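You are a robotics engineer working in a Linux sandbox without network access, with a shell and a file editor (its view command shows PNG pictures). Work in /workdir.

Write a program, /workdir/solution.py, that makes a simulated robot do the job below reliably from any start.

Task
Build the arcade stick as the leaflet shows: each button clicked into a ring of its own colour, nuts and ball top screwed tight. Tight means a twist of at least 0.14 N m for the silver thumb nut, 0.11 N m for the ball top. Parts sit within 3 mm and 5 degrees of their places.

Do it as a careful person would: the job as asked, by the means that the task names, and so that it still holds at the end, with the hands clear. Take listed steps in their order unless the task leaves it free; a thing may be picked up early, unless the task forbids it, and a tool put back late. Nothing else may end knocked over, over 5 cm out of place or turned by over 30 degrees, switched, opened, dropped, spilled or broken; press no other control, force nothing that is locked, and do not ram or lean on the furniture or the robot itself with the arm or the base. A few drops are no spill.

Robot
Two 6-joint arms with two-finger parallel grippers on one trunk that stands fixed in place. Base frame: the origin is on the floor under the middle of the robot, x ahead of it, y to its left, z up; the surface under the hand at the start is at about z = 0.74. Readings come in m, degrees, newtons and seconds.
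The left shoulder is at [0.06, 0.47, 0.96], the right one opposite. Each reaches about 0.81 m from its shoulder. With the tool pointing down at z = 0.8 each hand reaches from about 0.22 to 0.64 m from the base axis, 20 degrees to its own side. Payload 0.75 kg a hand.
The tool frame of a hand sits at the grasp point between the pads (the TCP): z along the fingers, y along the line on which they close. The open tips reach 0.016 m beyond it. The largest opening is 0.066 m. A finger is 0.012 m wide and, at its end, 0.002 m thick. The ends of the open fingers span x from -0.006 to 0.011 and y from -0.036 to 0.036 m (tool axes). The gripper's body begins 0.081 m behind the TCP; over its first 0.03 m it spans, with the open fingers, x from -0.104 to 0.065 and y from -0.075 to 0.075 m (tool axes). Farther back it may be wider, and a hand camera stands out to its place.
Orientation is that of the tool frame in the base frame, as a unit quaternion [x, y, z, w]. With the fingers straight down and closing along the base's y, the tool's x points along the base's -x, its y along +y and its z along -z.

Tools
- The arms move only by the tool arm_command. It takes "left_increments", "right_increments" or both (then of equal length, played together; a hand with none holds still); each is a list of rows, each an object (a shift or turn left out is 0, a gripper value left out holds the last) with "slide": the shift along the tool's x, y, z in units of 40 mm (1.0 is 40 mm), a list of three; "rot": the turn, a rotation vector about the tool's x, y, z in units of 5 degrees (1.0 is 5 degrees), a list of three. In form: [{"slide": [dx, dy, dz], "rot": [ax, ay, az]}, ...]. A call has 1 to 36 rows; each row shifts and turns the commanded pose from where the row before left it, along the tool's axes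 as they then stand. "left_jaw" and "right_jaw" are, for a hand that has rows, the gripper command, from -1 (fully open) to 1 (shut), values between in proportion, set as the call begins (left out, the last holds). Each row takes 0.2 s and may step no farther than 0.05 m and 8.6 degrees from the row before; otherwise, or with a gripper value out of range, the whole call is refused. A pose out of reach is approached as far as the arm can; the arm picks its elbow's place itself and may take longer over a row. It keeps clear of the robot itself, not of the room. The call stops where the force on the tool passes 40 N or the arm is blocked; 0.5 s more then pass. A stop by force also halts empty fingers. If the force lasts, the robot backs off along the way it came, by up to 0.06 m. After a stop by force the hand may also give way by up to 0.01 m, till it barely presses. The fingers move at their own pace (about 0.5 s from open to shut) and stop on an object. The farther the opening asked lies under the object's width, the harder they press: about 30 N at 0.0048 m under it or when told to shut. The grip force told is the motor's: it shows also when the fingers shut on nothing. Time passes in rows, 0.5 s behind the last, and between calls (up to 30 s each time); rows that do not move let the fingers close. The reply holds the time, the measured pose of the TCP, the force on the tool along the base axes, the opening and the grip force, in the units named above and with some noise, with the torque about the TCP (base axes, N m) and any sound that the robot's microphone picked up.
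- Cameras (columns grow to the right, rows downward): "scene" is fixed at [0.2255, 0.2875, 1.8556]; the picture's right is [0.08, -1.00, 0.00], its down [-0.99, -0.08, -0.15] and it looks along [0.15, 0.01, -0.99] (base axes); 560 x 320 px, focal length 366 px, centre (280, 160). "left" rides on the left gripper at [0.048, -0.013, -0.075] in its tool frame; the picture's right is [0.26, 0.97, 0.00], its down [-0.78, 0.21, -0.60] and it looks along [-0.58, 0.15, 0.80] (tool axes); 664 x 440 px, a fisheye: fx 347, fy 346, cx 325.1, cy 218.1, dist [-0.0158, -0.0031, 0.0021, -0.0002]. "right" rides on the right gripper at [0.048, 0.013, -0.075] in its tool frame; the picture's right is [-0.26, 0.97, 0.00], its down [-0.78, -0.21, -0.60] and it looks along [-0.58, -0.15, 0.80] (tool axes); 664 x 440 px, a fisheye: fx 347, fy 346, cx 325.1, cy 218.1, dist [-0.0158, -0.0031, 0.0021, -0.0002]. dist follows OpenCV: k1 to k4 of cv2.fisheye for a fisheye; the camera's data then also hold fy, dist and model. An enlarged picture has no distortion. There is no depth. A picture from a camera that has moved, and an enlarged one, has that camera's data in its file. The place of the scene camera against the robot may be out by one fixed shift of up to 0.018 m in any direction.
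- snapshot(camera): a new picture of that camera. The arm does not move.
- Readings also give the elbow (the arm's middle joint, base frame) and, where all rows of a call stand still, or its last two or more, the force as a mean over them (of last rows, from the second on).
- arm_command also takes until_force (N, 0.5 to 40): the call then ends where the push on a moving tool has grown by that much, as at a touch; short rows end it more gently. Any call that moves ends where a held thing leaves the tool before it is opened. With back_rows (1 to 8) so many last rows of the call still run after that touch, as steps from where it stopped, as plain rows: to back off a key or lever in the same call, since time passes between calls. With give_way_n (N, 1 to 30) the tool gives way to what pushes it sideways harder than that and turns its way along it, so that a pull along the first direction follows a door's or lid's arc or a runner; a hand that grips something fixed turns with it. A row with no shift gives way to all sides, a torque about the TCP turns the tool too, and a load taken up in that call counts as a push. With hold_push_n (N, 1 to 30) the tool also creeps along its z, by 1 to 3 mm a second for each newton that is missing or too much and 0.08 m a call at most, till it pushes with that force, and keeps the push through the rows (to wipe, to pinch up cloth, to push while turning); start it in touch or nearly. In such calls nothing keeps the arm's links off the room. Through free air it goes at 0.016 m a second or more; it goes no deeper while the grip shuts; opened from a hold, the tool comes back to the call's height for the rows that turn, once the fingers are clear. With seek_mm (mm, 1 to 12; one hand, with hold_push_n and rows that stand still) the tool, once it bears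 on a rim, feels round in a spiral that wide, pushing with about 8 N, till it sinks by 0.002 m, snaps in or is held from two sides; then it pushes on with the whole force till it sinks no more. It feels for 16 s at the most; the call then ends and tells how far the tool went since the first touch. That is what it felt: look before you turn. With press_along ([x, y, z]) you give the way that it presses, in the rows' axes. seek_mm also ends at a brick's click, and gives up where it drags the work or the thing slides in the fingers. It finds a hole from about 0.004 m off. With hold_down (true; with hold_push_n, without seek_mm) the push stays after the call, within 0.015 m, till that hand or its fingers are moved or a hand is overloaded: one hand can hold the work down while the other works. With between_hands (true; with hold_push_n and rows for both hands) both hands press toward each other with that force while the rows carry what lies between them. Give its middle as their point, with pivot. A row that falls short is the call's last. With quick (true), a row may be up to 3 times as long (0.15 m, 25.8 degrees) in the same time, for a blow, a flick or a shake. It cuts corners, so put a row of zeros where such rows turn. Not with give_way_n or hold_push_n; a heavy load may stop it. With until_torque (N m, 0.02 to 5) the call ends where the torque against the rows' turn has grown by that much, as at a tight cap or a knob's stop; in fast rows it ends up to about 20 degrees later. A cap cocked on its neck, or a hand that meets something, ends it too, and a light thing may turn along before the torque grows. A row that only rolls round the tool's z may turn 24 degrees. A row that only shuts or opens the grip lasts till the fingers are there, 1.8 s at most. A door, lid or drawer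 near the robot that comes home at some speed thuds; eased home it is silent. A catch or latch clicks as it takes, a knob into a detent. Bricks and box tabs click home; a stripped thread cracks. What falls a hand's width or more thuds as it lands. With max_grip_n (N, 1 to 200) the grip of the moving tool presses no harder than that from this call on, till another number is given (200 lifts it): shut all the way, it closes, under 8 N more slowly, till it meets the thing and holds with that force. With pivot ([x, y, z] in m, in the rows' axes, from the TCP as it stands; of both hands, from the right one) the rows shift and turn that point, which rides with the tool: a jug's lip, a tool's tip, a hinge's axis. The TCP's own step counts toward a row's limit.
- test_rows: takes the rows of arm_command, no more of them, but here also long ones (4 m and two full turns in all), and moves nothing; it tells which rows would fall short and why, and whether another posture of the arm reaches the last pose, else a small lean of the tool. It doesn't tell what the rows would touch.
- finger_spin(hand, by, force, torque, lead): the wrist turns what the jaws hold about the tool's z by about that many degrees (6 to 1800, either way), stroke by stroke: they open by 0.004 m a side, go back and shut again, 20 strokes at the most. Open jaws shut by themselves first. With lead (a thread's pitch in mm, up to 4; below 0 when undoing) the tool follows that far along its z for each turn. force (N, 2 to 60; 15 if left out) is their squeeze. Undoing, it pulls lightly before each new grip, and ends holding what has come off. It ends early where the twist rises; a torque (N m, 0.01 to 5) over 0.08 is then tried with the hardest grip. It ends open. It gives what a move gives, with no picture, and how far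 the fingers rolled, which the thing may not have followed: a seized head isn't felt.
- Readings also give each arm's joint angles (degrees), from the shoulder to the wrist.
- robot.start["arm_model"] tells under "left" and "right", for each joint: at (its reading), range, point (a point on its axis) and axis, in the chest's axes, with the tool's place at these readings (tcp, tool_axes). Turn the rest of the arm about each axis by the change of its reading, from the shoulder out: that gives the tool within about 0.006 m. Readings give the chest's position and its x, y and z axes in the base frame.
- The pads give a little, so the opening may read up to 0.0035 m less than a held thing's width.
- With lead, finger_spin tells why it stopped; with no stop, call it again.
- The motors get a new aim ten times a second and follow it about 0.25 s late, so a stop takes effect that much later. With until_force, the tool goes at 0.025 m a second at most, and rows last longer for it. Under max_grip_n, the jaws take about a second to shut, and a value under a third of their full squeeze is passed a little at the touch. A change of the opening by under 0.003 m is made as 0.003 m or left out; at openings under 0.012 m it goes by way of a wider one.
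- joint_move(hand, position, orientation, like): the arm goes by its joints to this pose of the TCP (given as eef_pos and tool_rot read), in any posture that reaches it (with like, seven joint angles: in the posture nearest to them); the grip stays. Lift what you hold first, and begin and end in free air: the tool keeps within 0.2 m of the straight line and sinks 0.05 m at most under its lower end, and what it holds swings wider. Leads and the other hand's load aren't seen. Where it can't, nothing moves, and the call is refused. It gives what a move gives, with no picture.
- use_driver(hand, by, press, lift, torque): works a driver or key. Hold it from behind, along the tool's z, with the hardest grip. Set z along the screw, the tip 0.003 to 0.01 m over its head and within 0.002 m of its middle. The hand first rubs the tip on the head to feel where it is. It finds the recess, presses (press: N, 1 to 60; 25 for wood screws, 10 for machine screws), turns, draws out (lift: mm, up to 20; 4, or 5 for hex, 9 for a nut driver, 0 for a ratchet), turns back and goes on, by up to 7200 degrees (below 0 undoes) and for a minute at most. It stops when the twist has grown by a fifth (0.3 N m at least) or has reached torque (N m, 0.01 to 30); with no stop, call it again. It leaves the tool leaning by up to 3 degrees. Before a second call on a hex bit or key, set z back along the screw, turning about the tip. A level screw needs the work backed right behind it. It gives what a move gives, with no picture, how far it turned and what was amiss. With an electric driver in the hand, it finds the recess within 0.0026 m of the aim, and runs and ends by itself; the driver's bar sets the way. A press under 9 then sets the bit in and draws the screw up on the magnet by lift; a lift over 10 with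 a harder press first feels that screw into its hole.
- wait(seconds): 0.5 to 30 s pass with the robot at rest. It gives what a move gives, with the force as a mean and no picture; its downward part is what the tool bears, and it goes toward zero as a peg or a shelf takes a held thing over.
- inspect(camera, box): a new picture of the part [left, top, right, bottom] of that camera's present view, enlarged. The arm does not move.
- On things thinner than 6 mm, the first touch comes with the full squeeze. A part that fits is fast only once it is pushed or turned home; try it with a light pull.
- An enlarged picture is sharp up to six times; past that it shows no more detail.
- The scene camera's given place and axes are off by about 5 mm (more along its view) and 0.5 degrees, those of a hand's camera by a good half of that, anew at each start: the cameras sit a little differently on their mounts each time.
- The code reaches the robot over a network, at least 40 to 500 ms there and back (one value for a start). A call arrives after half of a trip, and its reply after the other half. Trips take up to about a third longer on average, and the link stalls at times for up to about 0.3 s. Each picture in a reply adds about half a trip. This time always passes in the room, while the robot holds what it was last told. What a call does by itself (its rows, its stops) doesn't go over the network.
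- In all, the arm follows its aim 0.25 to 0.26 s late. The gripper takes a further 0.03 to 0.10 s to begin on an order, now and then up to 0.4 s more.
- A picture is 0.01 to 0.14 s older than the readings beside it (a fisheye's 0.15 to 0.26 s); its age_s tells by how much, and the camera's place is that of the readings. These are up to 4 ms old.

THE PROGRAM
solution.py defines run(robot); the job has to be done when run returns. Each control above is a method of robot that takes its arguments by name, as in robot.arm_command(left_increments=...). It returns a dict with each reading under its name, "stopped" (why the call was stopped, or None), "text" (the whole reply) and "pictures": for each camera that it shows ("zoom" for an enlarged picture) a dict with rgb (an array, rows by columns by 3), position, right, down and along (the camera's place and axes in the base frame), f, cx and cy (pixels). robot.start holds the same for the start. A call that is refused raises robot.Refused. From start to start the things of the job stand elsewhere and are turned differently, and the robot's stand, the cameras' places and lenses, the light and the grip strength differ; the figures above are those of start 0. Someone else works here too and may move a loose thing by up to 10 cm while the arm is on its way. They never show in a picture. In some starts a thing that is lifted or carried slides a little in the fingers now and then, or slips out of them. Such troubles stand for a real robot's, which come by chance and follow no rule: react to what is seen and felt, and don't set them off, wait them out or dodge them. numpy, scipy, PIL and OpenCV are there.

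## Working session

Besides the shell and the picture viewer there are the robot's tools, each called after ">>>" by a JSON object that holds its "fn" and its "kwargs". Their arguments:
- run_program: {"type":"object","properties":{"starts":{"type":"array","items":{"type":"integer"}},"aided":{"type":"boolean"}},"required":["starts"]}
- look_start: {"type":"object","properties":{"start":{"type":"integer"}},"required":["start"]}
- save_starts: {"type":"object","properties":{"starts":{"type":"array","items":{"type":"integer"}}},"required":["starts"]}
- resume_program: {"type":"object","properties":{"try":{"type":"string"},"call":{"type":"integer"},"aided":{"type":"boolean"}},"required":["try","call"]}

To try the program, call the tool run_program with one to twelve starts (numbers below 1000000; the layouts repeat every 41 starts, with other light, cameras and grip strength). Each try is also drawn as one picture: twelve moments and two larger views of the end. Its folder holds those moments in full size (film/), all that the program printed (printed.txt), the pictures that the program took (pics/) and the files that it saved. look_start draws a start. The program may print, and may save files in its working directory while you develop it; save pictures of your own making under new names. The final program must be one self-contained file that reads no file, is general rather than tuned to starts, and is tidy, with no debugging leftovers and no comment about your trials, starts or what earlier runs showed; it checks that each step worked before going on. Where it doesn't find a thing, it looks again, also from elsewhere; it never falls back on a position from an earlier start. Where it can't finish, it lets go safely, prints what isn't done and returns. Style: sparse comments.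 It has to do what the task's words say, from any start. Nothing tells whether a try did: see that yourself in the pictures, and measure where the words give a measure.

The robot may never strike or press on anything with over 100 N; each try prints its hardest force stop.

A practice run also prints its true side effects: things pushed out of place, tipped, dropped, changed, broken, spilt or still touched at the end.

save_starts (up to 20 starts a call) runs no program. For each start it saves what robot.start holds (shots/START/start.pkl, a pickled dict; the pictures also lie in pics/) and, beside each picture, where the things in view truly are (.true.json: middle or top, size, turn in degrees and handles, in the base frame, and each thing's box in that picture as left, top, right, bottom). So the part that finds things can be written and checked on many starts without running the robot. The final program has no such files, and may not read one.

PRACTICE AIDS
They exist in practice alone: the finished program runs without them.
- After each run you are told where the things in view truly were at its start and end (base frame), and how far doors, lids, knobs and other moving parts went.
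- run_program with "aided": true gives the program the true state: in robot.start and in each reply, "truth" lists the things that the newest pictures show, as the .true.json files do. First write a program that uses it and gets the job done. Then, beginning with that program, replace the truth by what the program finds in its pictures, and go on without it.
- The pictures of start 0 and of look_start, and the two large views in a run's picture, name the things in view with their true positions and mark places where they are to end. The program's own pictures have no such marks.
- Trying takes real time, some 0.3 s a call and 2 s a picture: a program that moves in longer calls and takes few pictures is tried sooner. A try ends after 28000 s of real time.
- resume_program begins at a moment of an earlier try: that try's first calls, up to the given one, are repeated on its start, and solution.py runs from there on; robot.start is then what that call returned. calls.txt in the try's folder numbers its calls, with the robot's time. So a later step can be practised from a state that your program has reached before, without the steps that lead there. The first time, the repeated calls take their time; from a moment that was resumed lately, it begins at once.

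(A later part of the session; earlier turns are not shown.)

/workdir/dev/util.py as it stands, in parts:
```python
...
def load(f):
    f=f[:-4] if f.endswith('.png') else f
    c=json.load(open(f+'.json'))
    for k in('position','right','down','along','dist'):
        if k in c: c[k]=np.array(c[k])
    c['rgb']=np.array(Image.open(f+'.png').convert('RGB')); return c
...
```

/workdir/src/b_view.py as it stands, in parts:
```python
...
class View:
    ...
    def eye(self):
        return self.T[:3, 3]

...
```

```bash
cd /workdir && ls && ls dev src runs && wc -l src/*.py dev/*.py
```

```text
__pycache__
dev
pics
runs
shots
solution.py
src
start0
dev:
ba.py
ba0.pkl
ba1.pkl
ba2.py
bal.py
base0.py
build.sh
core.py
finger.py
fric.py
fric2.py
logged.py
mont.py
mounts.pkl
t_err.py
util.py

runs:
002_start1
003_start0
004_start0
005_start0
006_start0
007_start0
007_start3
007_start9
008_start0
008_start4
008_start8
008_start9

src:
a_geom.py
b_view.py
c_models.py
d_kin.py
  105 src/a_geom.py
  244 src/b_view.py
   21 src/c_models.py
   54 src/d_kin.py
   51 dev/ba.py
   12 dev/ba2.py
   25 dev/bal.py
   74 dev/base0.py
   22 dev/core.py
   52 dev/finger.py
   21 dev/fric.py
   11 dev/fric2.py
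   21 dev/logged.py
   20 dev/mont.py
   46 dev/t_err.py
   13 dev/util.py
  792 total
```

```bash
cd /workdir && cat src/a_geom.py src/b_view.py
```

```text
"""Builds the arcade stick with two soft arms, guided by model fits in the cameras' pictures."""
import itertools

import cv2
import numpy as np
from scipy.spatial import ConvexHull
from scipy.spatial.transform import Rotation

MM = 1e-3
DEG = np.pi / 180
UP = np.array([0.0, 0.0, 1.0])
DOWN = np.diag([-1.0, 1.0, -1.0])
HANDS = ("left", "right")


# ---------------------------------------------------------------- geometry

def unit(v):
    v = np.asarray(v, float)
    return v / np.maximum(np.linalg.norm(v, axis=-1, keepdims=True), 1e-12)


def norm(v):
    return float(np.linalg.norm(v))


def rot(vector):
    return cv2.Rodrigues(np.asarray(vector, float))[0]


def rotvec(R):
    return Rotation.from_matrix(R[:3, :3]).as_rotvec()


def rot_y(a):
    c, s = np.cos(a), np.sin(a)
    return np.array([[c, 0, s], [0, 1, 0], [-s, 0, c]])


def rot_z(a):
    c, s = np.cos(a), np.sin(a)
    return np.array([[c, -s, 0], [s, c, 0], [0, 0, 1]])


def wrap(a, period=2 * np.pi):
    return (a + period / 2) % period - period / 2


def frame(p=(0, 0, 0), R=None):
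    T = np.eye(4)
    T[:3, 3] = p
    if R is not None:
        T[:3, :3] = R
    return T


def inv(T):
    return frame(-T[:3, :3].T @ T[:3, 3], T[:3, :3].T)


def apply(T, P):
    return np.asarray(P, float) @ T[:3, :3].T + T[:3, 3]


def nudged(T, step):
    """T shifted by step[:3] and turned about its own origin by step[3:], in outer axes."""
    return frame(T[:3, 3] + step[:3], rot(step[3:]) @ T[:3, :3])


def gap(T, T0):
    """The step that nudges T0 onto T."""
    return np.r_[T[:3, 3] - T0[:3, 3], rotvec(T[:3, :3] @ T0[:3, :3].T)]


def lifted(T, height):
    return frame(T[:3, 3] + height * UP, T[:3, :3])


def yaw_of(T):
    return np.arctan2(T[1, 0] - T[0, 1], T[0, 0] + T[1, 1])


def tilt_of(T):
    return np.arccos(np.clip(T[2, 2], -1, 1))


def swing(a, b):
    """The shortest rotation that takes direction a to direction b."""
    axis = np.cross(a, b)
    if norm(axis) < 1e-9:
        axis = np.cross(a, [0.36, 0.48, 0.8])
    return rot(unit(axis) * np.arctan2(norm(np.cross(a, b)), np.dot(a, b)))


def skew(v):
    return np.array([[0, -v[2], v[1]], [v[2], 0, -v[0]], [-v[1], v[0], 0]])


def spread(*sigmas):
    return np.diag(np.square(sigmas))


def ring(count):
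    a = np.arange(count) * 2 * np.pi / count
    return np.c_[np.cos(a), np.sin(a), np.zeros(count)]


# ---------------------------------------------------------------- pictures and model fits

class View:
    """A picture, its lens, the camera's place T and the solids that may block its sight."""

    def __init__(self, picture, T, blockers=()):
        self.rgb = np.asarray(picture["rgb"])
        self.T = T
        self.blockers = list(blockers)
        self.size = np.array(self.rgb.shape[1::-1])
        self.focal = np.array([picture["f"], picture.get("fy", picture["f"])], float)
        self.centre = np.array([picture["cx"], picture["cy"]], float) - 0.5
        self.dist = np.asarray(picture["dist"], float) if picture.get("model") == "fisheye" else None
        self.blurs = {}

    @property
    def eye(self):
        return self.T[:3, 3]

    def warp(self, angle):
        return angle * np.polyval(np.r_[self.dist[::-1], 1.0], angle * angle)

    def project(self, P):
        q = (np.asarray(P, float) - self.eye) @ self.T[:3, :3]
        if self.dist is None:
            return self.centre + self.focal * q[..., :2] / np.maximum(q[..., 2:], 1e-4)
        r = np.hypot(q[..., 0], q[..., 1]) + 1e-12
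        return self.centre + self.focal * q[..., :2] * (self.warp(np.arctan2(r, q[..., 2])) / r)[..., None]

    def rays(self, uv):
        xy = (np.asarray(uv, float) - self.centre) / self.focal
        depth = np.ones(xy.shape[:-1])
        if self.dist is not None:
            r = np.linalg.norm(xy, axis=-1) + 1e-12
            angle = r
            for _ in range(3):
                angle = angle + r - self.warp(angle)
            depth = r / np.tan(angle)
        return unit(np.concatenate([xy, depth[..., None]], -1)) @ self.T[:3, :3].T

    def on_level(self, uv, z):
        rays = self.rays(uv)
        return self.eye + rays * ((z - self.eye[2]) / np.minimum(rays[..., 2:], -1e-3))

    def scale(self, point):
        """Pixels per metre at a point."""
        return self.focal[0] / norm(point - self.eye)

    def inside(self, uv, margin=3):
        ok = np.all((uv > margin) & (uv < self.size - 1 - margin), -1)
        if self.dist is not None:
            ok &= np.linalg.norm(uv - self.size / 2, axis=-1) < 0.53 * self.size[0]
        return ok

    def sees(self, P):
        ok = self.inside(self.project(P))
        for shape, T in self.blockers:
            back = inv(T)
            ok[ok] = ~shape.hides(apply(back, self.eye), apply(back, P[ok]))
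        return ok

    def sample(self, uv, blur=1.0):
        blur = 2 ** (round(2 * np.log2(max(blur, 0.7))) / 2)
        if blur not in self.blurs:
            self.blurs[blur] = cv2.GaussianBlur(self.rgb.astype(np.float32), (0, 0), blur)
        flat = np.asarray(uv, np.float32).reshape(-1, 2)
        grid = np.resize(flat, (len(flat) // 512 + 1, 512, 2))
        out = cv2.remap(self.blurs[blur], grid, None, cv2.INTER_LINEAR, borderMode=cv2.BORDER_REPLICATE)
        return out.reshape(-1, 3)[:len(flat)].reshape(np.shape(uv)[:-1] + (3,))

    def edges_across(self, uv, normal, reach, polarity, keep=3):
        """Offsets along each normal to the strongest edges within reach, and their contrasts."""
        step = max(1.0, reach / 8)
        count = int(np.ceil(reach / step)) + 2
        along = normal[:, ::-1] * [1, -1]
        grid = (uv[:, None, None] + normal[:, None, None] * (np.arange(-count, count + 1) * step)[:, None, None]
                + along[:, None, None] * (np.arange(-2, 3) * 1.3 * step)[:, None])
        colour = np.sqrt(self.sample(grid, 0.9 * step) + 6)
        across = (colour[:, 2:] - colour[:, :-2]).mean(2)
        sideways = (colour[:, 1:-1, 3:] - colour[:, 1:-1, :2]).mean(2) * 2 / 3.9
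        strength = np.linalg.norm(across, axis=-1)
        mid, before, after = strength[:, 1:-1], strength[:, :-2], strength[:, 2:]
        contrast = mid - 1.5 * np.linalg.norm(sideways, axis=-1)[:, 1:-1]
        wrong_way = polarity[:, None] * across.sum(-1)[:, 1:-1] > 0
        contrast[(mid < before) | (mid <= after) | wrong_way] = 0
        fine = 0.5 * (before - after) / np.minimum(before - 2 * mid + after, -1e-6)
        offsets = (np.arange(2 - count, count - 1) + np.clip(fine, -0.5, 0.5)) * step
        best = np.argsort(-contrast, 1)[:, :keep]
        return np.take_along_axis(offsets, best, 1), np.maximum(np.take_along_axis(contrast, best, 1), 0)


class Hull:
    """A convex solid, from its corners in mm."""

    def __init__(self, corners):
        self.corners = np.asarray(corners, float) * MM
        planes = np.unique(ConvexHull(self.corners).equations.round(7), axis=0)
        self.normals, self.offsets = planes[:, :3], planes[:, 3]

    def hides(self, eye, P, skin):
        start = P @ self.normals.T + self.offsets + skin
        rate = (eye - P) @ self.normals.T
        t = -start / np.where(np.abs(rate) < 1e-12, 1e-12, rate)
        enter = np.where(rate < 0, t, 0).max(1, initial=0)
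        return enter < np.where(rate < 0, 1, t).min(1, initial=1)


def box_corners(x, y, z):
    return np.array(list(itertools.product(x, y, z)), float)


class Shape:
    """Edges and solids of a rigid thing, given in mm in its own axes.

    Every edge sample has a direction to the outside and a polarity: 1 where the inside is known
    to be the brighter side, -1 where it is the darker one, else 0."""

    def __init__(self, pitch=2.0, skin=0.15):
        self.pitch, self.skin = pitch, skin * MM
        self.solids, self.rounds, self.balls = [], [], []
        self.samples = np.zeros((0, 10))

    def add(self, points, tangents, outward, polarity):
        block = np.zeros((len(points), 10))
        block[:, :3], block[:, 3:6], block[:, 6:9], block[:, 9] = points * MM, tangents, outward, polarity
        self.samples = np.vstack([self.samples, block])
        return self

    def line(self, a, b, outward=(0, 0, 0), polarity=0):
        a, b = np.array(a, float), np.array(b, float)
        count = max(1, round(norm(b - a) / self.pitch))
        return self.add(a + np.outer((np.arange(count) + 0.5) / count, b - a), unit(b - a), outward, polarity)

    def rect(self, x, y, z, polarity=0):
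        for side, out in enumerate((-1, 1)):
            self.line((x[side], y[0], z), (x[side], y[1], z), (out, 0, 0), polarity)
            self.line((x[0], y[side], z), (x[1], y[side], z), (0, out, 0), polarity)
        return self

    def block(self, x, y, z):
        self.solids.append(Hull(box_corners(x, y, z)))
        return self

    def box(self, x, y, z, foot=True):
        for a, b in itertools.product(x, y):
            self.line((a, b, z[0]), (a, b, z[1]))
        if foot:
            self.rect(x, y, z[0])
        return self.rect(x, y, z[1]).block(x, y, z)

    def circle(self, radius, z, at=(0, 0), polarity=0):
        out = ring(max(12, round(2 * np.pi * radius / self.pitch)))
        return self.add(out * radius + (*at, z), np.cross(UP, out), out, polarity)

    def cylinder(self, radius, z, at=(0, 0), rims=(0, 1), top_radius=None):
        radii = (radius, top_radius or radius)
        self.solids.append(Hull(np.vstack([ring(24) * r + (*at, h) for r, h in zip(radii, z)])))
        self.rounds.append((np.array(radii) * MM, np.array(z) * MM, np.array([*at, 0]) * MM))
        for end in rims:
            self.circle(radii[end], z[end], at)
        return self

    def ball(self, radius, z):
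        self.balls.append((radius * MM, z * MM * UP))
        self.solids.append(Hull(np.vstack([(ring(12) * np.cos(a) + np.sin(a) * UP) * radius + z * UP
                                           for a in np.linspace(-1.4, 1.4, 7)])))
        return self

    def hides(self, eye, P):
        hidden = np.zeros(len(P), bool)
        for solid in self.solids:
            hidden |= solid.hides(eye, P, self.skin)
        return hidden

    def outline(self, eye):
        """The edge samples that an eye at this place can see."""
        parts = [self.samples]
        for radii, z, at in self.rounds:
            flat = (eye - at) * [1, 1, 0]
            count = max(2, round((z[1] - z[0]) / MM / self.pitch))
            share = (np.arange(count) + 0.5) / count
            cosine = (radii[0] + (radii[1] - radii[0]) * (eye[2] - z[0]) / (z[1] - z[0])) / max(norm(flat), 1e-6)
            for side in (-1, 1) if abs(cosine) < 0.9 else ():
                out = rot_z(side * np.arccos(cosine)) @ unit(flat)
                a, b = (at + out * r + h * UP for r, h in zip(radii, z))
                parts.append(np.c_[a + np.outer(share, b - a), np.tile([*unit(b - a), *out, 0], (count, 1))])
        for radius, at in self.balls:
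            towards, sine = unit(eye - at), radius / norm(eye - at)
            out = ring(round(2 * np.pi * radius / MM / self.pitch)) @ swing(UP, towards).T
            points = at + radius * (sine * towards + np.sqrt(1 - sine ** 2) * out)
            parts.append(np.c_[points, np.cross(towards, out), out, np.zeros(len(out))])
        samples = np.vstack(parts)
        return samples[~self.hides(eye, samples[:, :3])]


class Fit:
    """A shape's fitted place, what the picture told about it, and the share of its edges found."""

    def __init__(self, T, information=None, score=0.0, count=0):
        self.T, self.score, self.count = T, score, count
        self.information = np.zeros((6, 6)) if information is None else information


def visible_edges(view, shape, T):
    samples = shape.outline(apply(inv(T), view.eye))
    samples = samples[view.sees(apply(T, samples[:, :3]))]
    P = apply(T, samples[:, :3])
    uv = view.project(P)
    tangent = view.project(P + 1e-4 * samples[:, 3:6] @ T[:3, :3].T) - uv
    normal = unit(tangent[:, ::-1] * [1, -1])
    outward = np.sum((view.project(P + 1e-4 * samples[:, 6:9] @ T[:3, :3].T) - uv) * normal, 1)
    return samples[:, :3], uv, normal, samples[:, 9] * np.sign(outward)


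def fit_shape(view, shape, T, covariance, reach, prior=None):
    """Moves a shape from T onto the picture's edges, searching `reach` metres to either side."""
    prior = T if prior is None else prior
    stiffness = np.linalg.inv(covariance)
    scale = view.scale(T[:3, 3])
    noise = max(0.6, 0.12 * MM * scale)
    reach, finest = reach * scale, 4 * noise
    reaches = [max(reach * 0.6 ** k, finest) for k in range(max(0, int(np.log(reach / finest) / 0.51)) + 3)]
    for reach in reaches:
        points, uv, normal, polarity = visible_edges(view, shape, T)
        if len(points) < 8:
            return Fit(T)
        offsets, contrast = view.edges_across(uv, normal, reach, polarity)
        trust = np.clip((contrast - 0.06) / 0.35, 0, 1) * (0.5 + 0.5 * contrast / (contrast.max(1, keepdims=True) + 1e-6))
        rows = np.arange(len(points))
        for width in (0.6 * reach, 0.4 * reach, 0.3 * reach):
            P = apply(T, points)
            now = view.project(P)
            misses = offsets - np.sum((now - uv) * normal, 1)[:, None]
            weights = trust / (1 + (misses / width) ** 2) ** 2
            pick = weights.argmax(1)
            miss, weight = misses[rows, pick], weights[rows, pick]
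            slope = np.stack([np.sum((view.project(P + 1e-5 * e) - now) * normal, 1) for e in np.eye(3)], 1) / 1e-5
            J = np.c_[slope, np.cross(P - T[:3, 3], slope)]
            weighted = J.T * weight / (width ** 2 * max(1.0, len(points) / 60))
            information = weighted @ J
            T = nudged(T, np.linalg.solve(information + stiffness, weighted @ miss - stiffness @ gap(T, prior)))
    return Fit(T, information, float(weight.mean()), len(points))
```

```bash
cd /workdir && cat src/c_models.py src/d_kin.py dev/core.py dev/logged.py dev/t_err.py dev/build.sh dev/util.py dev/mont.py
```

```text
# ---------------------------------------------------------------- the hand and the parts (mm)

FINGER_TIP = [(8.6, 0, 16), (-1.35, 0, 16), (8.6, 2, 16), (-1.35, 2, 16)]
FINGER_WAIST = [(15.8, 3.6, -20), (-14.2, 3.6, -20), (15.8, 17.8, -20), (-14.2, 17.8, -20)]
FINGER_BASE = [(x, y, z) for x, z in ((16, -20), (-15, -20), (28, -33), (32, -45), (30, -81), (-30, -81))
               for y in (4 - z / 20, 28)]


def fingers(width, grow=0.0):
    """The two fingers at an opening, in the tool's axes."""
    shape = Shape(pitch=1.0, skin=0.15 - grow)
    for side in (-1, 1):
        def at(points):
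            return (np.array(points, float) + (0, width / MM / 2, 0)) * (1, side, 1)
        shape.solids += [Hull(at(FINGER_TIP + FINGER_WAIST)), Hull(at(FINGER_BASE))]
        near, far, outer, far_base, outer_base = at(FINGER_TIP[:3] + [(-21.3, 5.56, -40), FINGER_WAIST[2]])
        shape.line(near, far, (0, -side, 0), -1).line(far, far_base, (0, -side, 0), -1)
        shape.line(outer, outer_base, (1, 0, 1), -1)
    return shape


# ---------------------------------------------------------------- kinematics

class Chain:
    """The six joints of one arm: shoulder yaw and pitch, elbow, and a spherical wrist."""

    def __init__(self, start, hand):
        model = start["arm_model"][hand]
        moving = [0, 1, 3, 4, 5, 6]
        points = np.array(model["point"])
        self.side = np.sign(model["axis"][0][2])
        self.shoulder = points[1] + start["chest position"]
        self.limits = np.array(model["range"])[moving] * DEG
        q = np.array(model["at"])[moving] * DEG
        upper = (rot_z(self.side * q[0]) @ rot_y(q[1])).T @ (points[3] - points[1])
        self.upper = upper * [1, 0, 1]
        self.fore = norm(points[5] - points[3])
        self.hand = norm(model["tcp"] - points[5])

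    def links(self, q):
        """The tool's frame, and a point on and the direction of each joint's axis."""
        s = self.side
        R1 = rot_z(s * q[0])
        elbow = self.shoulder + R1 @ rot_y(q[1]) @ self.upper
        R3 = R1 @ rot_y(q[1] + q[2])
        wrist = elbow + self.fore * R3[:, 2]
        R5 = R3 @ rot_z(s * q[3]) @ rot_y(q[4])
        points = np.array([self.shoulder, self.shoulder, elbow, wrist, wrist, wrist])
        axes = np.array([s * UP, R1[:, 1], R1[:, 1], s * R3[:, 2], R5[:, 1], s * R5[:, 2]])
        return frame(wrist + self.hand * R5[:, 2], R5 @ rot_z(s * q[5])), points, axes

    def forward(self, q):
        return self.links(q)[0]

    def jacobian(self, q):
        T, points, axes = self.links(q)
        return np.vstack([np.cross(axes, T[:3, 3] - points).T, axes.T])

    def inverse(self, T, spare=0.0):
        """Elbow-up joint angles for a pose, or None. `spare` is reach kept in hand."""
        d = T[:3, 3] - self.hand * T[:3, 2] - self.shoulder
        a, b, c = norm(self.upper), self.fore, norm(d)
        if not 0.1 < c < a + b - spare:
            return None
        bend = np.arctan2(self.upper[0], self.upper[2])
        yaw = np.arctan2(d[1], d[0])
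        pitch = np.arctan2(np.hypot(d[0], d[1]), d[2]) - np.arccos((a * a + c * c - b * b) / (2 * a * c)) - bend
        elbow = np.arccos((c * c - a * a - b * b) / (2 * a * b)) + bend
        W = (rot_z(yaw) @ rot_y(pitch + elbow)).T @ T[:3, :3]
        q = np.array([self.side * yaw, pitch, elbow, self.side * np.arctan2(W[1, 2], W[0, 2]),
                      np.arccos(np.clip(W[2, 2], -1, 1)), self.side * np.arctan2(W[2, 1], -W[2, 0])])
        margin = 1.5 * DEG if spare else 0.0
        return q if np.all((q > self.limits[:, 0] + margin) & (q < self.limits[:, 1] - margin)) else None
import glob as _g
for _f in sorted(_g.glob('/workdir/src/[a-y]_*.py')):
    exec(compile(open(_f).read(),_f,'exec'))
import sys; sys.path.insert(0,'/workdir/dev')
from util import *
from mont import mont
def camT(c): return frame(c['position'],Rotation.from_matrix(np.c_[c['right'],c['down'],c['along']]).as_matrix())
def draw(view,items,k=1,gamma=0.7):
    im=(255*(view.rgb/255.)**gamma).astype('u1'); im=cv2.resize(im,None,fx=k,fy=k,interpolation=cv2.INTER_CUBIC)
    for i,(sh,T) in enumerate(items):
        _,uv,_,_=visible_edges(view,sh,T)
        for u in uv: cv2.circle(im,tuple(np.round(((u+0.5)*k-0.5)*16).astype(int)),14,[(255,0,255),(0,255,255),(255,255,0)][i%3],-1,cv2.LINE_AA,4)
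    return im
def shots(run):
    """(file, hand, picture, last readings) for each picture of an old-style log"""
    L=pickle.load(open(f'/workdir/runs/{run}/log.pkl','rb'))
    F=[f for f in sorted(glob.glob(f'/workdir/runs/{run}/pics/*.png')) if '/000_' not in f]; out=[]
    for n,k,r,p in L:
        if 'left_eef_pos' in r: last=r
        if n in('inspect','snapshot'): f=F[len(out)]; out.append((f,k['camera'],load(f),last))
    return out
def toolT(r,h): return frame(r[h+'_eef_pos'],Rotation.from_quat(r[h+'_tool_rot']).as_matrix())


import pickle, time, traceback
np.set_printoptions(precision=4, suppress=True, linewidth=170)
class Logged:
    def __init__(s,robot):
        s.robot=robot; s.start=robot.start; s.Refused=robot.Refused; s.log=[]; s.extra={}
    def __getattr__(s,name):
        def call(**k):
            r=getattr(s.robot,name)(**k)
            s.log.append((name,k,{a:b for a,b in r.items() if a not in('pictures','text')},{c:{a:b for a,b in p.items() if a!='rgb'} for c,p in r.get('pictures',{}).items()}))
            s.text=r['text']
            return r
        return call
    def save(s):
        pickle.dump(s.log,open('log.pkl','wb')); pickle.dump(s.extra,open('extra.pkl','wb')); pickle.dump(s.start,open('start.pkl','wb'))
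def run(robot):
    r=Logged(robot); t=time.time()
    try: test(r)
    except Exception: print(traceback.format_exc()[-900:])
    finally: r.save(); print('real %.0f s'%(time.time()-t))
def test(robot):
    st=robot.start; S={'r':st}; ch={h:Chain(st,h) for h in HANDS}; cmd={}
    def read(h): return frame(S['r'][h+'_eef_pos'],Rotation.from_quat(S['r'][h+'_tool_rot']).as_matrix())
    M={}
    for h in HANDS:
        c=st['pictures'][h]; M[h]=inv(read(h))@frame(c['position'],Rotation.from_matrix(np.c_[c['right'],c['down'],c['along']]).as_matrix())
    def jm(h,T):
        S['r']=robot.joint_move(hand=h,position=T[:3,3].tolist(),orientation=Rotation.from_matrix(T[:3,:3]).as_quat().tolist()); cmd[h]=T
    def go(h,T,still=0,**k):
        q0,q1=ch[h].inverse(cmd[h]),ch[h].inverse(T); g=gap(T,cmd[h])
        n=int(max(norm(g[:3])/0.035,norm(g[3:])/(6*DEG),abs(q1-q0)[5]/(6*DEG)))+1; rows=[]
        for i in range(1,n+1):
            N=ch[h].forward(q0+(q1-q0)*i/n); D=inv(cmd[h])@N; cmd[h]=N; rows.append({'slide':(D[:3,3]/.04).tolist(),'rot':(rotvec(D)/(5*DEG)).tolist()})
        rows+=[{'slide':[0,0,0]}]*still
        for i in range(0,len(rows),36): S['r']=robot.arm_command(**{h+'_increments':rows[i:i+36]},**k)
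        robot.log[-1][2]['cmd']=T
    def zoom(h,P,size):
        v=View(st['pictures'][h],read(h)@M[h]); u=v.project(P); r=size/2*v.scale(P)
        robot.inspect(camera=h,box=[int(max(0,u[0]-r)),int(max(0,u[1]-r)),int(min(664,u[0]+r)),int(min(440,u[1]+r))])
    def pose(h,P,dist,yaw,pitch,roll=0):
        R=rot_z(yaw*DEG)@rot_y(-pitch*DEG)@rot([roll*DEG,0,0])@DOWN
        return frame(P-R@(M[h][:3,3]+unit([-0.25,-0.1*ch[h].side,0.95])*dist),R)
    PP=np.array([t['centre'] for t in st['truth'] if t['name']=='button panel'][0])+[0,0,.002]; PC=PP+[.035,-.3,-.014]
    robot.extra.update(PP=PP,PC=PC)
    for h,p in (('right',[0.45,-0.45,0.95]),('left',[0.55,0.7,0.95])):
        jm(h,frame(p,DOWN))
        for j in(-1,0):
            go(h,cmd[h],2,**{h+'_jaw':j}); robot.inspect(camera=h,box=[185,70,465,350])
        go(h,cmd[h],0,**{h+'_jaw':-1})
    rng=np.random.default_rng(1); h='left'
    def randomview(h,P,n):
        k=0
        for _ in range(3000):
            T=pose(h,P,rng.uniform(.2,.3),rng.uniform(-140,140),rng.uniform(-25,25),rng.uniform(-12,12))
            if ch[h].inverse(T,0.015) is None or T[2,3]<0.88: continue
            go(h,T,1); zoom(h,P,0.3); k+=1
            if k==n: break
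    randomview(h,PP,12); randomview(h,PC,8)
    T0=pose(h,PP+[0,-.04,0],0.17,-20,0); go(h,lifted(T0,0.05))
    for i in range(22):
        m=rng.choice([0.002,0.004,0.012]); go(h,nudged(T0,rng.uniform(-1,1,6)*m*[1,1,1,3,3,3]),1); zoom(h,PP+[0,-.04,0],0.14)
    if PP[1]>0.6:
        for P,d,yaw,pit,size in [((0,.078,0),.16,-90,0,.08),((0,.078,0),.17,-60,20,.08),((-.035,-.04,0),.17,-90,0,.12),((-.035,-.04,0),.17,-50,15,.1),((.032,-.04,0),.16,-90,0,.09),((.032,-.04,0),.17,0,15,.09),((.032,-.04,0),.17,-100,20,.09),((-.066,.116,.045),.15,0,25,.05),((-.066,.116,.045),.15,-120,20,.05)]:
            T=pose(h,PC+P,d,yaw,pit); go(h,lifted(cmd[h],0.04)); go(h,lifted(T,0.04)); go(h,T,1); zoom(h,PC+P,size)
    go(h,lifted(cmd[h],0.08)); go(h,frame([0.35,0.7,1.0],DOWN))
    randomview('right',PC+[0,-.05,0],8)
#!/bin/bash
# build.sh [test file]: concatenates src (and a dev test) into solution.py
cd /workdir; cat src/[a-y]_*.py > solution.py
if [ -n "$1" ]; then cat dev/logged.py "$1" >> solution.py; else cat src/z_*.py >> solution.py; fi
python3 -m py_compile solution.py && wc -l solution.py
import json,numpy as np,cv2,pickle,glob
from PIL import Image
np.set_printoptions(precision=4, suppress=True, linewidth=170)
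def load(f):
    f=f[:-4] if f.endswith('.png') else f
    c=json.load(open(f+'.json'))
    for k in('position','right','down','along','dist'):
        if k in c: c[k]=np.array(c[k])
    c['rgb']=np.array(Image.open(f+'.png').convert('RGB')); return c
def back(c,uv,z):
    uv=np.atleast_2d(uv).astype(float)
    d=c['along']+np.outer((uv[:,0]-c['cx'])/c['f'],c['right'])+np.outer((uv[:,1]-c['cy'])/c['f'],c['down'])
    return c['position']+d*((z-c['position'][2])/d[:,2])[:,None]
import sys,numpy as np
from PIL import Image, ImageDraw
def mont(files,out,cols=3,size=None,rot=0,gamma=1.0):
    ims=[]
    for f in files:
        im=Image.open(f).convert('RGB') if isinstance(f,str) else Image.fromarray(f)
        if rot: im=im.rotate(rot)
        if gamma!=1: im=Image.fromarray((255*(np.array(im)/255.)**gamma).astype('uint8'))
        if size:
            k=size/max(im.size); im=im.resize((int(im.size[0]*k),int(im.size[1]*k)),Image.LANCZOS)
        if isinstance(f,str): ImageDraw.Draw(im).text((3,3),f.split('/')[-1][:-4],fill=(255,255,0))
        ims.append(im)
    w=max(i.size[0] for i in ims); h=max(i.size[1] for i in ims)
    M=Image.new('RGB',(w*min(cols,len(ims)),h*((len(ims)+cols-1)//cols)))
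    for k,i in enumerate(ims): M.paste(i,(k%cols*w,k//cols*h))
    M.save(out)
if __name__=='__main__':
    import argparse
    a=argparse.ArgumentParser(); a.add_argument('f',nargs='+'); a.add_argument('-o',default='/workdir/pics/v.png'); a.add_argument('-c',type=int,default=3); a.add_argument('-s',type=int); a.add_argument('-r',type=int,default=0); a.add_argument('-g',type=float,default=1)
    a=a.parse_args(); mont(a.f,a.o,a.c,a.s,a.r,a.g)
```

```bash
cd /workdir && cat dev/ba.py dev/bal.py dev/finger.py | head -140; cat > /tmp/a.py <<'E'
import sys; sys.path.insert(0,'/workdir/dev')
from core import *
for s in (0,4,8,9):
    L=pickle.load(open(f'/workdir/runs/008_start{s}/log.pkl','rb')); ex=pickle.load(open(f'/workdir/runs/008_start{s}/extra.pkl','rb'))
    print(s,len(L),ex)
    for i,(n,k,r,p) in enumerate(L):
        if r.get('stopped'):
            print('  ',i,n,[a for a in k],r['stopped'],r['left_eef_pos'],r['right_eef_pos'],r['left_wrist_force'],r['right_wrist_force'],r['left_elbow'],r['right_elbow'], r.get('cmd',np.eye(4))[:3,3])
E
python3 /tmp/a.py
```

```text
from core import *
from scipy.optimize import least_squares
M=pickle.load(open('mounts.pkl','rb'))['006left']; M[0,3]+=0.0036
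S=[(f,c,r) for f,h,c,r in shots('006_start0') if h=='left']
names='fl H wall sqy sqi sqo sqh wx wy wi wo wl wh wg bx by pin ri ro rl rh bossr bossh sx sy postr studr studh'.split()
g0=dict(fl=4,H=46,wall=3,sqy=79,sqi=27,sqo=31,sqh=14,wx=-35,wy=-42,wi=18,wo=20.5,wl=56.5,wh=10,wg=20,bx=33,by=-42,pin=33,ri=12.5,ro=15,rl=20,rh=9,bossr=4.5,bossh=9,sx=66,sy=116,postr=7,studr=3,studh=62)
def case(g):
    s=Shape(pitch=3); fl=g['fl']; w=g['wall']; H=g['H']
    s.rect((-80,80),(-130,130),H).rect((-80+w,80-w),(-130+w,130-w),H)
    for a in(-1,1):
        s.block((a*80,a*(80-w)),(-130,130),(0,H)).block((-80,80),(a*130,a*(130-w)),(0,H))
        for b in(-1,1):
            at=(a*g['sx'],b*g['sy']); s.cylinder(g['postr'],(fl,H),at,(1,)).cylinder(g['studr'],(H,g['studh']-2),at,()); s.line((a*80,b*130,2),(a*80,b*130,H))
    y=g['sqy']; i,o,h=g['sqi'],g['sqo'],g['sqh']
    s.rect((-o,o),(y-o,y+o),h,1).rect((-i,i),(y-i,y+i),h).rect((-o,o),(y-o,y+o),fl).rect((-i,i),(y-i,y+i),fl)
    for a in(-1,1):
        s.block((a*i,a*o),(y-o,y+o),(fl,h)).block((-o,o),(y+a*i,y+a*o),(fl,h))
        t=g['wo']-g['wi']
        s.box(sorted((g['wx']+a*g['wi'],g['wx']+a*g['wo'])),(g['wy']+g['wg'],g['wy']+g['wl']),(fl,g['wh']))
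        s.box(sorted((g['wx']+a*g['wi'],g['wx']+a*g['wo'])),(g['wy']-g['wl'],g['wy']-g['wg']),(fl,g['wh']))
        s.box((g['wx']-g['wo'],g['wx']+g['wo']),sorted((g['wy']+a*g['wl'],g['wy']+a*(g['wl']+t))),(fl,g['wh']))
        s.box(sorted((g['bx']+a*g['ri'],g['bx']+a*g['ro'])),(g['by']-g['rl'],g['by']+g['rl']),(fl,g['rh']))
        s.cylinder(g['bossr'],(fl,g['bossh']),(g['bx'],g['by']+a*g['pin']))
    return s
def panel(g):
    s=Shape(pitch=3); s.box((-80,80),(-130,130),(-4,0))
    for k in range(8):
        at=(g['hx%d'%k],g['hy%d'%k]); s.circle(g['hr'],0,at).circle(g['ring'],0,at,-1).circle(g['ringi'],0,at,1)
    s.circle(g['shr'],0,(0,g['shy']),-1)
    for a in(-1,1):
        for b in(-1,1): s.circle(g['sr'],0,(a*g['psx'],b*g['psy']),-1)
    return s
p0=dict(hr=14.5,ring=19.5,ringi=16,shr=9,shy=79,sr=3.7,psx=66,psy=116)
for k,(x,y) in enumerate([(16,17),(-28,17),(26,-22),(-18,-22),(25,-59),(-18,-59),(18,-97),(-24,-97)]): p0['hx%d'%k]=x; p0['hy%d'%k]=y
def mk(i):
    f,c,r=S[i]; Tt=toolT(r,'left'); return View(c,Tt@M,[(fingers(r['left_gripper_width'],0.6),Tt)])
TC=frame((0.44,0.328,0.748)); TP=frame((0.405,0.628,0.774))
def search(v,sh,T):
    best=None
    for dx,dy in itertools.product((-.016,0,.016),repeat=2):
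        f=fit_shape(v,sh,nudged(T,np.r_[dx,dy,0,0,0,0]),spread(.02,.02,.01,.07,.07,.07),0.008)
        if best is None or f.score>best.score: best=f
    return best
if __name__=='__main__':
    ims=[]; out={}
    for sh,T,idx,nm in((case(g0),TC,(1,3,5,7,9),'case'),(panel(p0),TP,(21,23,25),'panel')):
        for i in idx:
            v=mk(i); f=search(v,sh,T); out[i]=f.T; print(S[i][0][-12:],round(f.score,2),f.count,gap(f.T,T)*[1e3,1e3,1e3,57.3,57.3,57.3]); ims.append(draw(v,[(sh,f.T)]))
    v=mk(0); v.blockers=[]; im=draw(v,[]); Tt=toolT(S[0][2],'left'); uv=np.stack(np.meshgrid(np.arange(664),np.arange(440)),-1).reshape(-1,2)
    m=fingers(0.066,0.6).hides(M[:3,3],apply(inv(Tt),v.eye+v.rays(uv)*0.2)).reshape(440,664); im[m,0]=im[m,0]//2+100; ims.append(im)
    pickle.dump(out,open('ba0.pkl','wb')); mont(ims,'/workdir/pics/v.png',3,500)
from core import *
from scipy.spatial import cKDTree
def bundle(make,g,views,Ts,reaches,fixed=(),sig=2.0,psig=None):
    g=dict(g); names=[k for k in g if k not in fixed]; n=len(names); Ts=list(Ts); T0=list(Ts); g0=dict(g)
    for reach in reaches:
        sh=make(g); shs=[make({**g,k:g[k]+0.003}) for k in names]
        A=np.zeros((n+6*len(views),)*2); b=np.zeros(len(A)); sc=[]
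        for vi,(v,T) in enumerate(zip(views,Ts)):
            pts,uv,nn,pol=visible_edges(v,sh,T); eye=apply(inv(T),v.eye)
            off,con=v.edges_across(uv,nn,reach,pol); w=np.clip((con-.06)/.35,0,1)*(0.5+0.5*con/(con.max(1,keepdims=True)+1e-6))/(1+(off/(0.4*reach))**2)**2
            k=w.argmax(1); miss=off[np.arange(len(k)),k]; w=w.max(1); sc.append(round(float(w.mean()),2))
            P=apply(T,pts); slope=np.stack([np.sum((v.project(P+1e-5*e)-uv)*nn,1) for e in np.eye(3)],1)/1e-5
            J=np.zeros((len(P),len(A))); J[:,n+6*vi:n+6*vi+6]=np.c_[slope,np.cross(P-T[:3,3],slope)]
            for j,s2 in enumerate(shs):
                q=s2.outline(eye)[:,:3]; d,i=cKDTree(q).query(pts); dp=(q[i]-pts)/0.003; dp[d>2e-5]=0
                J[:,j]=np.sum((dp@T[:3,:3].T)*slope,1)
            W=w/(0.4*reach)**2; A+=(J.T*W)@J; b+=(J.T*W)@miss
            if psig is not None:
                K=np.diag(1/np.square(psig)); s=slice(n+6*vi,n+6*vi+6); A[s,s]+=K; b[s]-=K@gap(T,T0[vi])
        A[np.arange(n),np.arange(n)]+=1/sig**2; A+=np.eye(len(A))*1e-3
        d=np.linalg.solve(A,b)
        for j,k in enumerate(names): g[k]+=d[j]
        Ts=[nudged(T,d[n+6*i:n+6*i+6]) for i,T in enumerate(Ts)]
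    print(sc,{k:round(float(x),2) for k,x in g.items()})
    return g,Ts
from core import *
from scipy.optimize import least_squares
D=[(run+h,h,r[h+'_gripper_width'],c,inv(toolT(r,h))@camT(c)) for run in ['007_start3','007_start9'] for f,h,c,r in shots(run) if 'zoom' in f and r[h+'_gripper_width']>0.01]
D+=[('006'+h,h,r[h+'_gripper_width'],c,inv(toolT(r,h))@camT(c)) for f,h,c,r in shots('006_start0') if f[-12:-9] in('032','038','062','027','056')]
keys=sorted(set(d[0] for d in D)); M0={d[0]:d[4] for d in D}
# vertices of the +y finger, mm, y from the pad: C tip near, Dd tip far, E far base, B tip outer, A outer base
def verts(x): return dict(C=np.r_[x[0],0,x[1]],D=np.r_[x[2],0,x[1]],E=np.r_[x[3],x[4],-40],B=np.r_[x[0],x[5],x[1]],A=np.r_[x[6],x[7],-20])
def P(v,s,w): return (v*[1,s,1])*MM+[0,s*w/2,0]
x=np.r_[6,16,-6,-20,0,1.5,16,14.]; dm=np.zeros((len(keys),6))
man={('007_start9left',.0659):[(-1,(90,92),(84,169),(0,330),(0,95)),(1,(610,223),(577,286),(655,663),(663,247))],('007_start9left',.033):[(-1,(229,127),(217,203),(45,663),(0,165)),(1,(491,193),(462,260),(507,663),(663,292))],
('007_start3left',.0329):[(-1,(255,121),(241,192),(77,663),(0,165)),(1,(511,186),(483,252),(539,663),(663,268))],('007_start3left',.05):[(-1,(186,103),(173,181),(0,590),(0,121))],
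('007_start3right',.0329):[(-1,(175,180),(210,242),(164,663),(0,280)),(1,(438,113),(451,185),(633,663),(663,144))],('007_start9right',.033):[(-1,(172,168),(204,235),(155,663),(0,264)),(1,(431,104),(444,176),(628,663),(663,131))],('007_start9right',.0659):[(-1,(57,198),(92,259),(39,519),(0,225))]}
def view(d,dm): return View(d[3],nudged(M0[d[0]],dm[keys.index(d[0])]))
def pri(x,dm): return np.r_[(dm/[.002,.002,.002,.006,.006,.006]).ravel(),(x[1]-16)/0.2,(x[0]+x[2])/0.3,x[4]/1,(x[5]-1.5)/1]
def dl(v,a,b,q):
    a,b=v.project(np.array([a,b])); t=unit(b-a); return (q[0]-a[0])*t[1]-(q[1]-a[1])*t[0]
def res(z):
    x,dm=z[:8],z[8:].reshape(-1,6)*1e-3; V=verts(x); r=[]
    for d in D:
        for s,C,Dd,E,A in man.get((d[0],d[2]),[]):
            v=view(d,dm); p={k:P(V[k],s,d[2]) for k in V}
            r+=list((v.project(p['C'])-C)/3)+list((v.project(p['D'])-Dd)/3)+[dl(v,p['D'],p['E'],E)/2,dl(v,p['B'],p['A'],A)/4]
    return np.r_[r,pri(x,dm)]
z=least_squares(res,np.r_[x,dm.ravel()],loss='soft_l1').x; print(z[:8]); print(keys); print(z[8:].reshape(-1,6))
for reach in (40,20,8,4,4):
    obs=[]; x,dm=z[:8],z[8:].reshape(-1,6)*1e-3; V=verts(x)
    for d in D:
        v=view(d,dm)
        if reach>8 and not d[0].startswith('006'): rr=8
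        else: rr=reach
        for s in(-1,1):
            for a,b,n in(('C','D',8),('D','E',25),('B','A',16)):
                t=(np.arange(n)+.7)/(n+.4); pa,pb=P(V[a],s,d[2]),P(V[b],s,d[2]); Q=pa+np.outer(t,pb-pa); uv=v.project(Q); nn=unit((v.project(Q+(pb-pa)*1e-3)-uv)[:,::-1]*[1,-1])
                ok=v.inside(uv,8)
                if not ok.any(): continue
                o,c=v.edges_across(uv[ok],nn[ok],rr,np.zeros(ok.sum()),1); g=c[:,0]>0.8
                obs.append((d,s,a,b,t[ok][g],(uv[ok]+nn[ok]*o)[g],nn[ok][g]))
    def res(z):
        x,dm=z[:8],z[8:].reshape(-1,6)*1e-3; V=verts(x); r=[]; vs={id(d):view(d,dm) for d in D}
        for d,s,a,b,t,q,nn in obs:
            pa,pb=P(V[a],s,d[2]),P(V[b],s,d[2]); r.append(np.sum((vs[id(d)].project(pa+np.outer(t,pb-pa))-q)*nn,1))
        return np.concatenate(r+[pri(x,dm)])
    o=least_squares(res,z,loss='cauchy',f_scale=reach/4,max_nfev=25); z=o.x; print(reach,z[:8],np.median(abs(o.fun)))
print(z[8:].reshape(-1,6))
pickle.dump({k:nudged(M0[k],z[8:].reshape(-1,6)[i]*1e-3) for i,k in enumerate(keys)},open('/workdir/dev/mounts.pkl','wb'))
x,dm=z[:8],z[8:].reshape(-1,6)*1e-3; V=verts(x); ims=[]
for d in D[::3]:
    sh=Shape()
    for s in(-1,1):
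        for a,b in('CD','DE','BA'): sh.line(P(V[a],s,d[2])/MM,P(V[b],s,d[2])/MM)
    ims.append(draw(view(d,dm),[(sh,np.eye(4))]))
mont(ims,'/workdir/pics/v.png',3,450)
0 137 {'PP': array([0.405, 0.628, 0.774]), 'PC': array([0.44 , 0.328, 0.76 ])}
4 118 {'PP': array([0.405, 0.378, 0.774]), 'PC': array([0.44 , 0.078, 0.76 ])}
   6 joint_move ['hand', 'position', 'orientation'] stopped (left hand): the force on the tool passed its limit at 91 N (the readings are from after the stop); the commanded pose is now the measured one [0.5731, 0.6281, 0.9532] [0.4484, -0.4498, 0.9474] [-0.3, 0.6, -0.5] [0.5, 0.1, -0.5] [0.2878, 0.5409, 1.151] [0.168, -0.464, 1.2459] [0. 0. 0.]
8 117 {'PP': array([0.355, 0.428, 0.774]), 'PC': array([0.39 , 0.128, 0.76 ])}
   6 joint_move ['hand', 'position', 'orientation'] stopped (left hand): the force on the tool passed its limit at 68 N (the readings are from after the stop); the commanded pose is now the measured one [0.5585, 0.6654, 0.945] [0.4485, -0.4495, 0.9459] [-1.8, -0.2, 0.2] [1.0, -1.0, 0.1] [0.2839, 0.558, 1.1489] [0.1691, -0.464, 1.2459] [0. 0. 0.]
9 117 {'PP': array([0.405, 0.478, 0.774]), 'PC': array([0.44 , 0.178, 0.76 ])}
```

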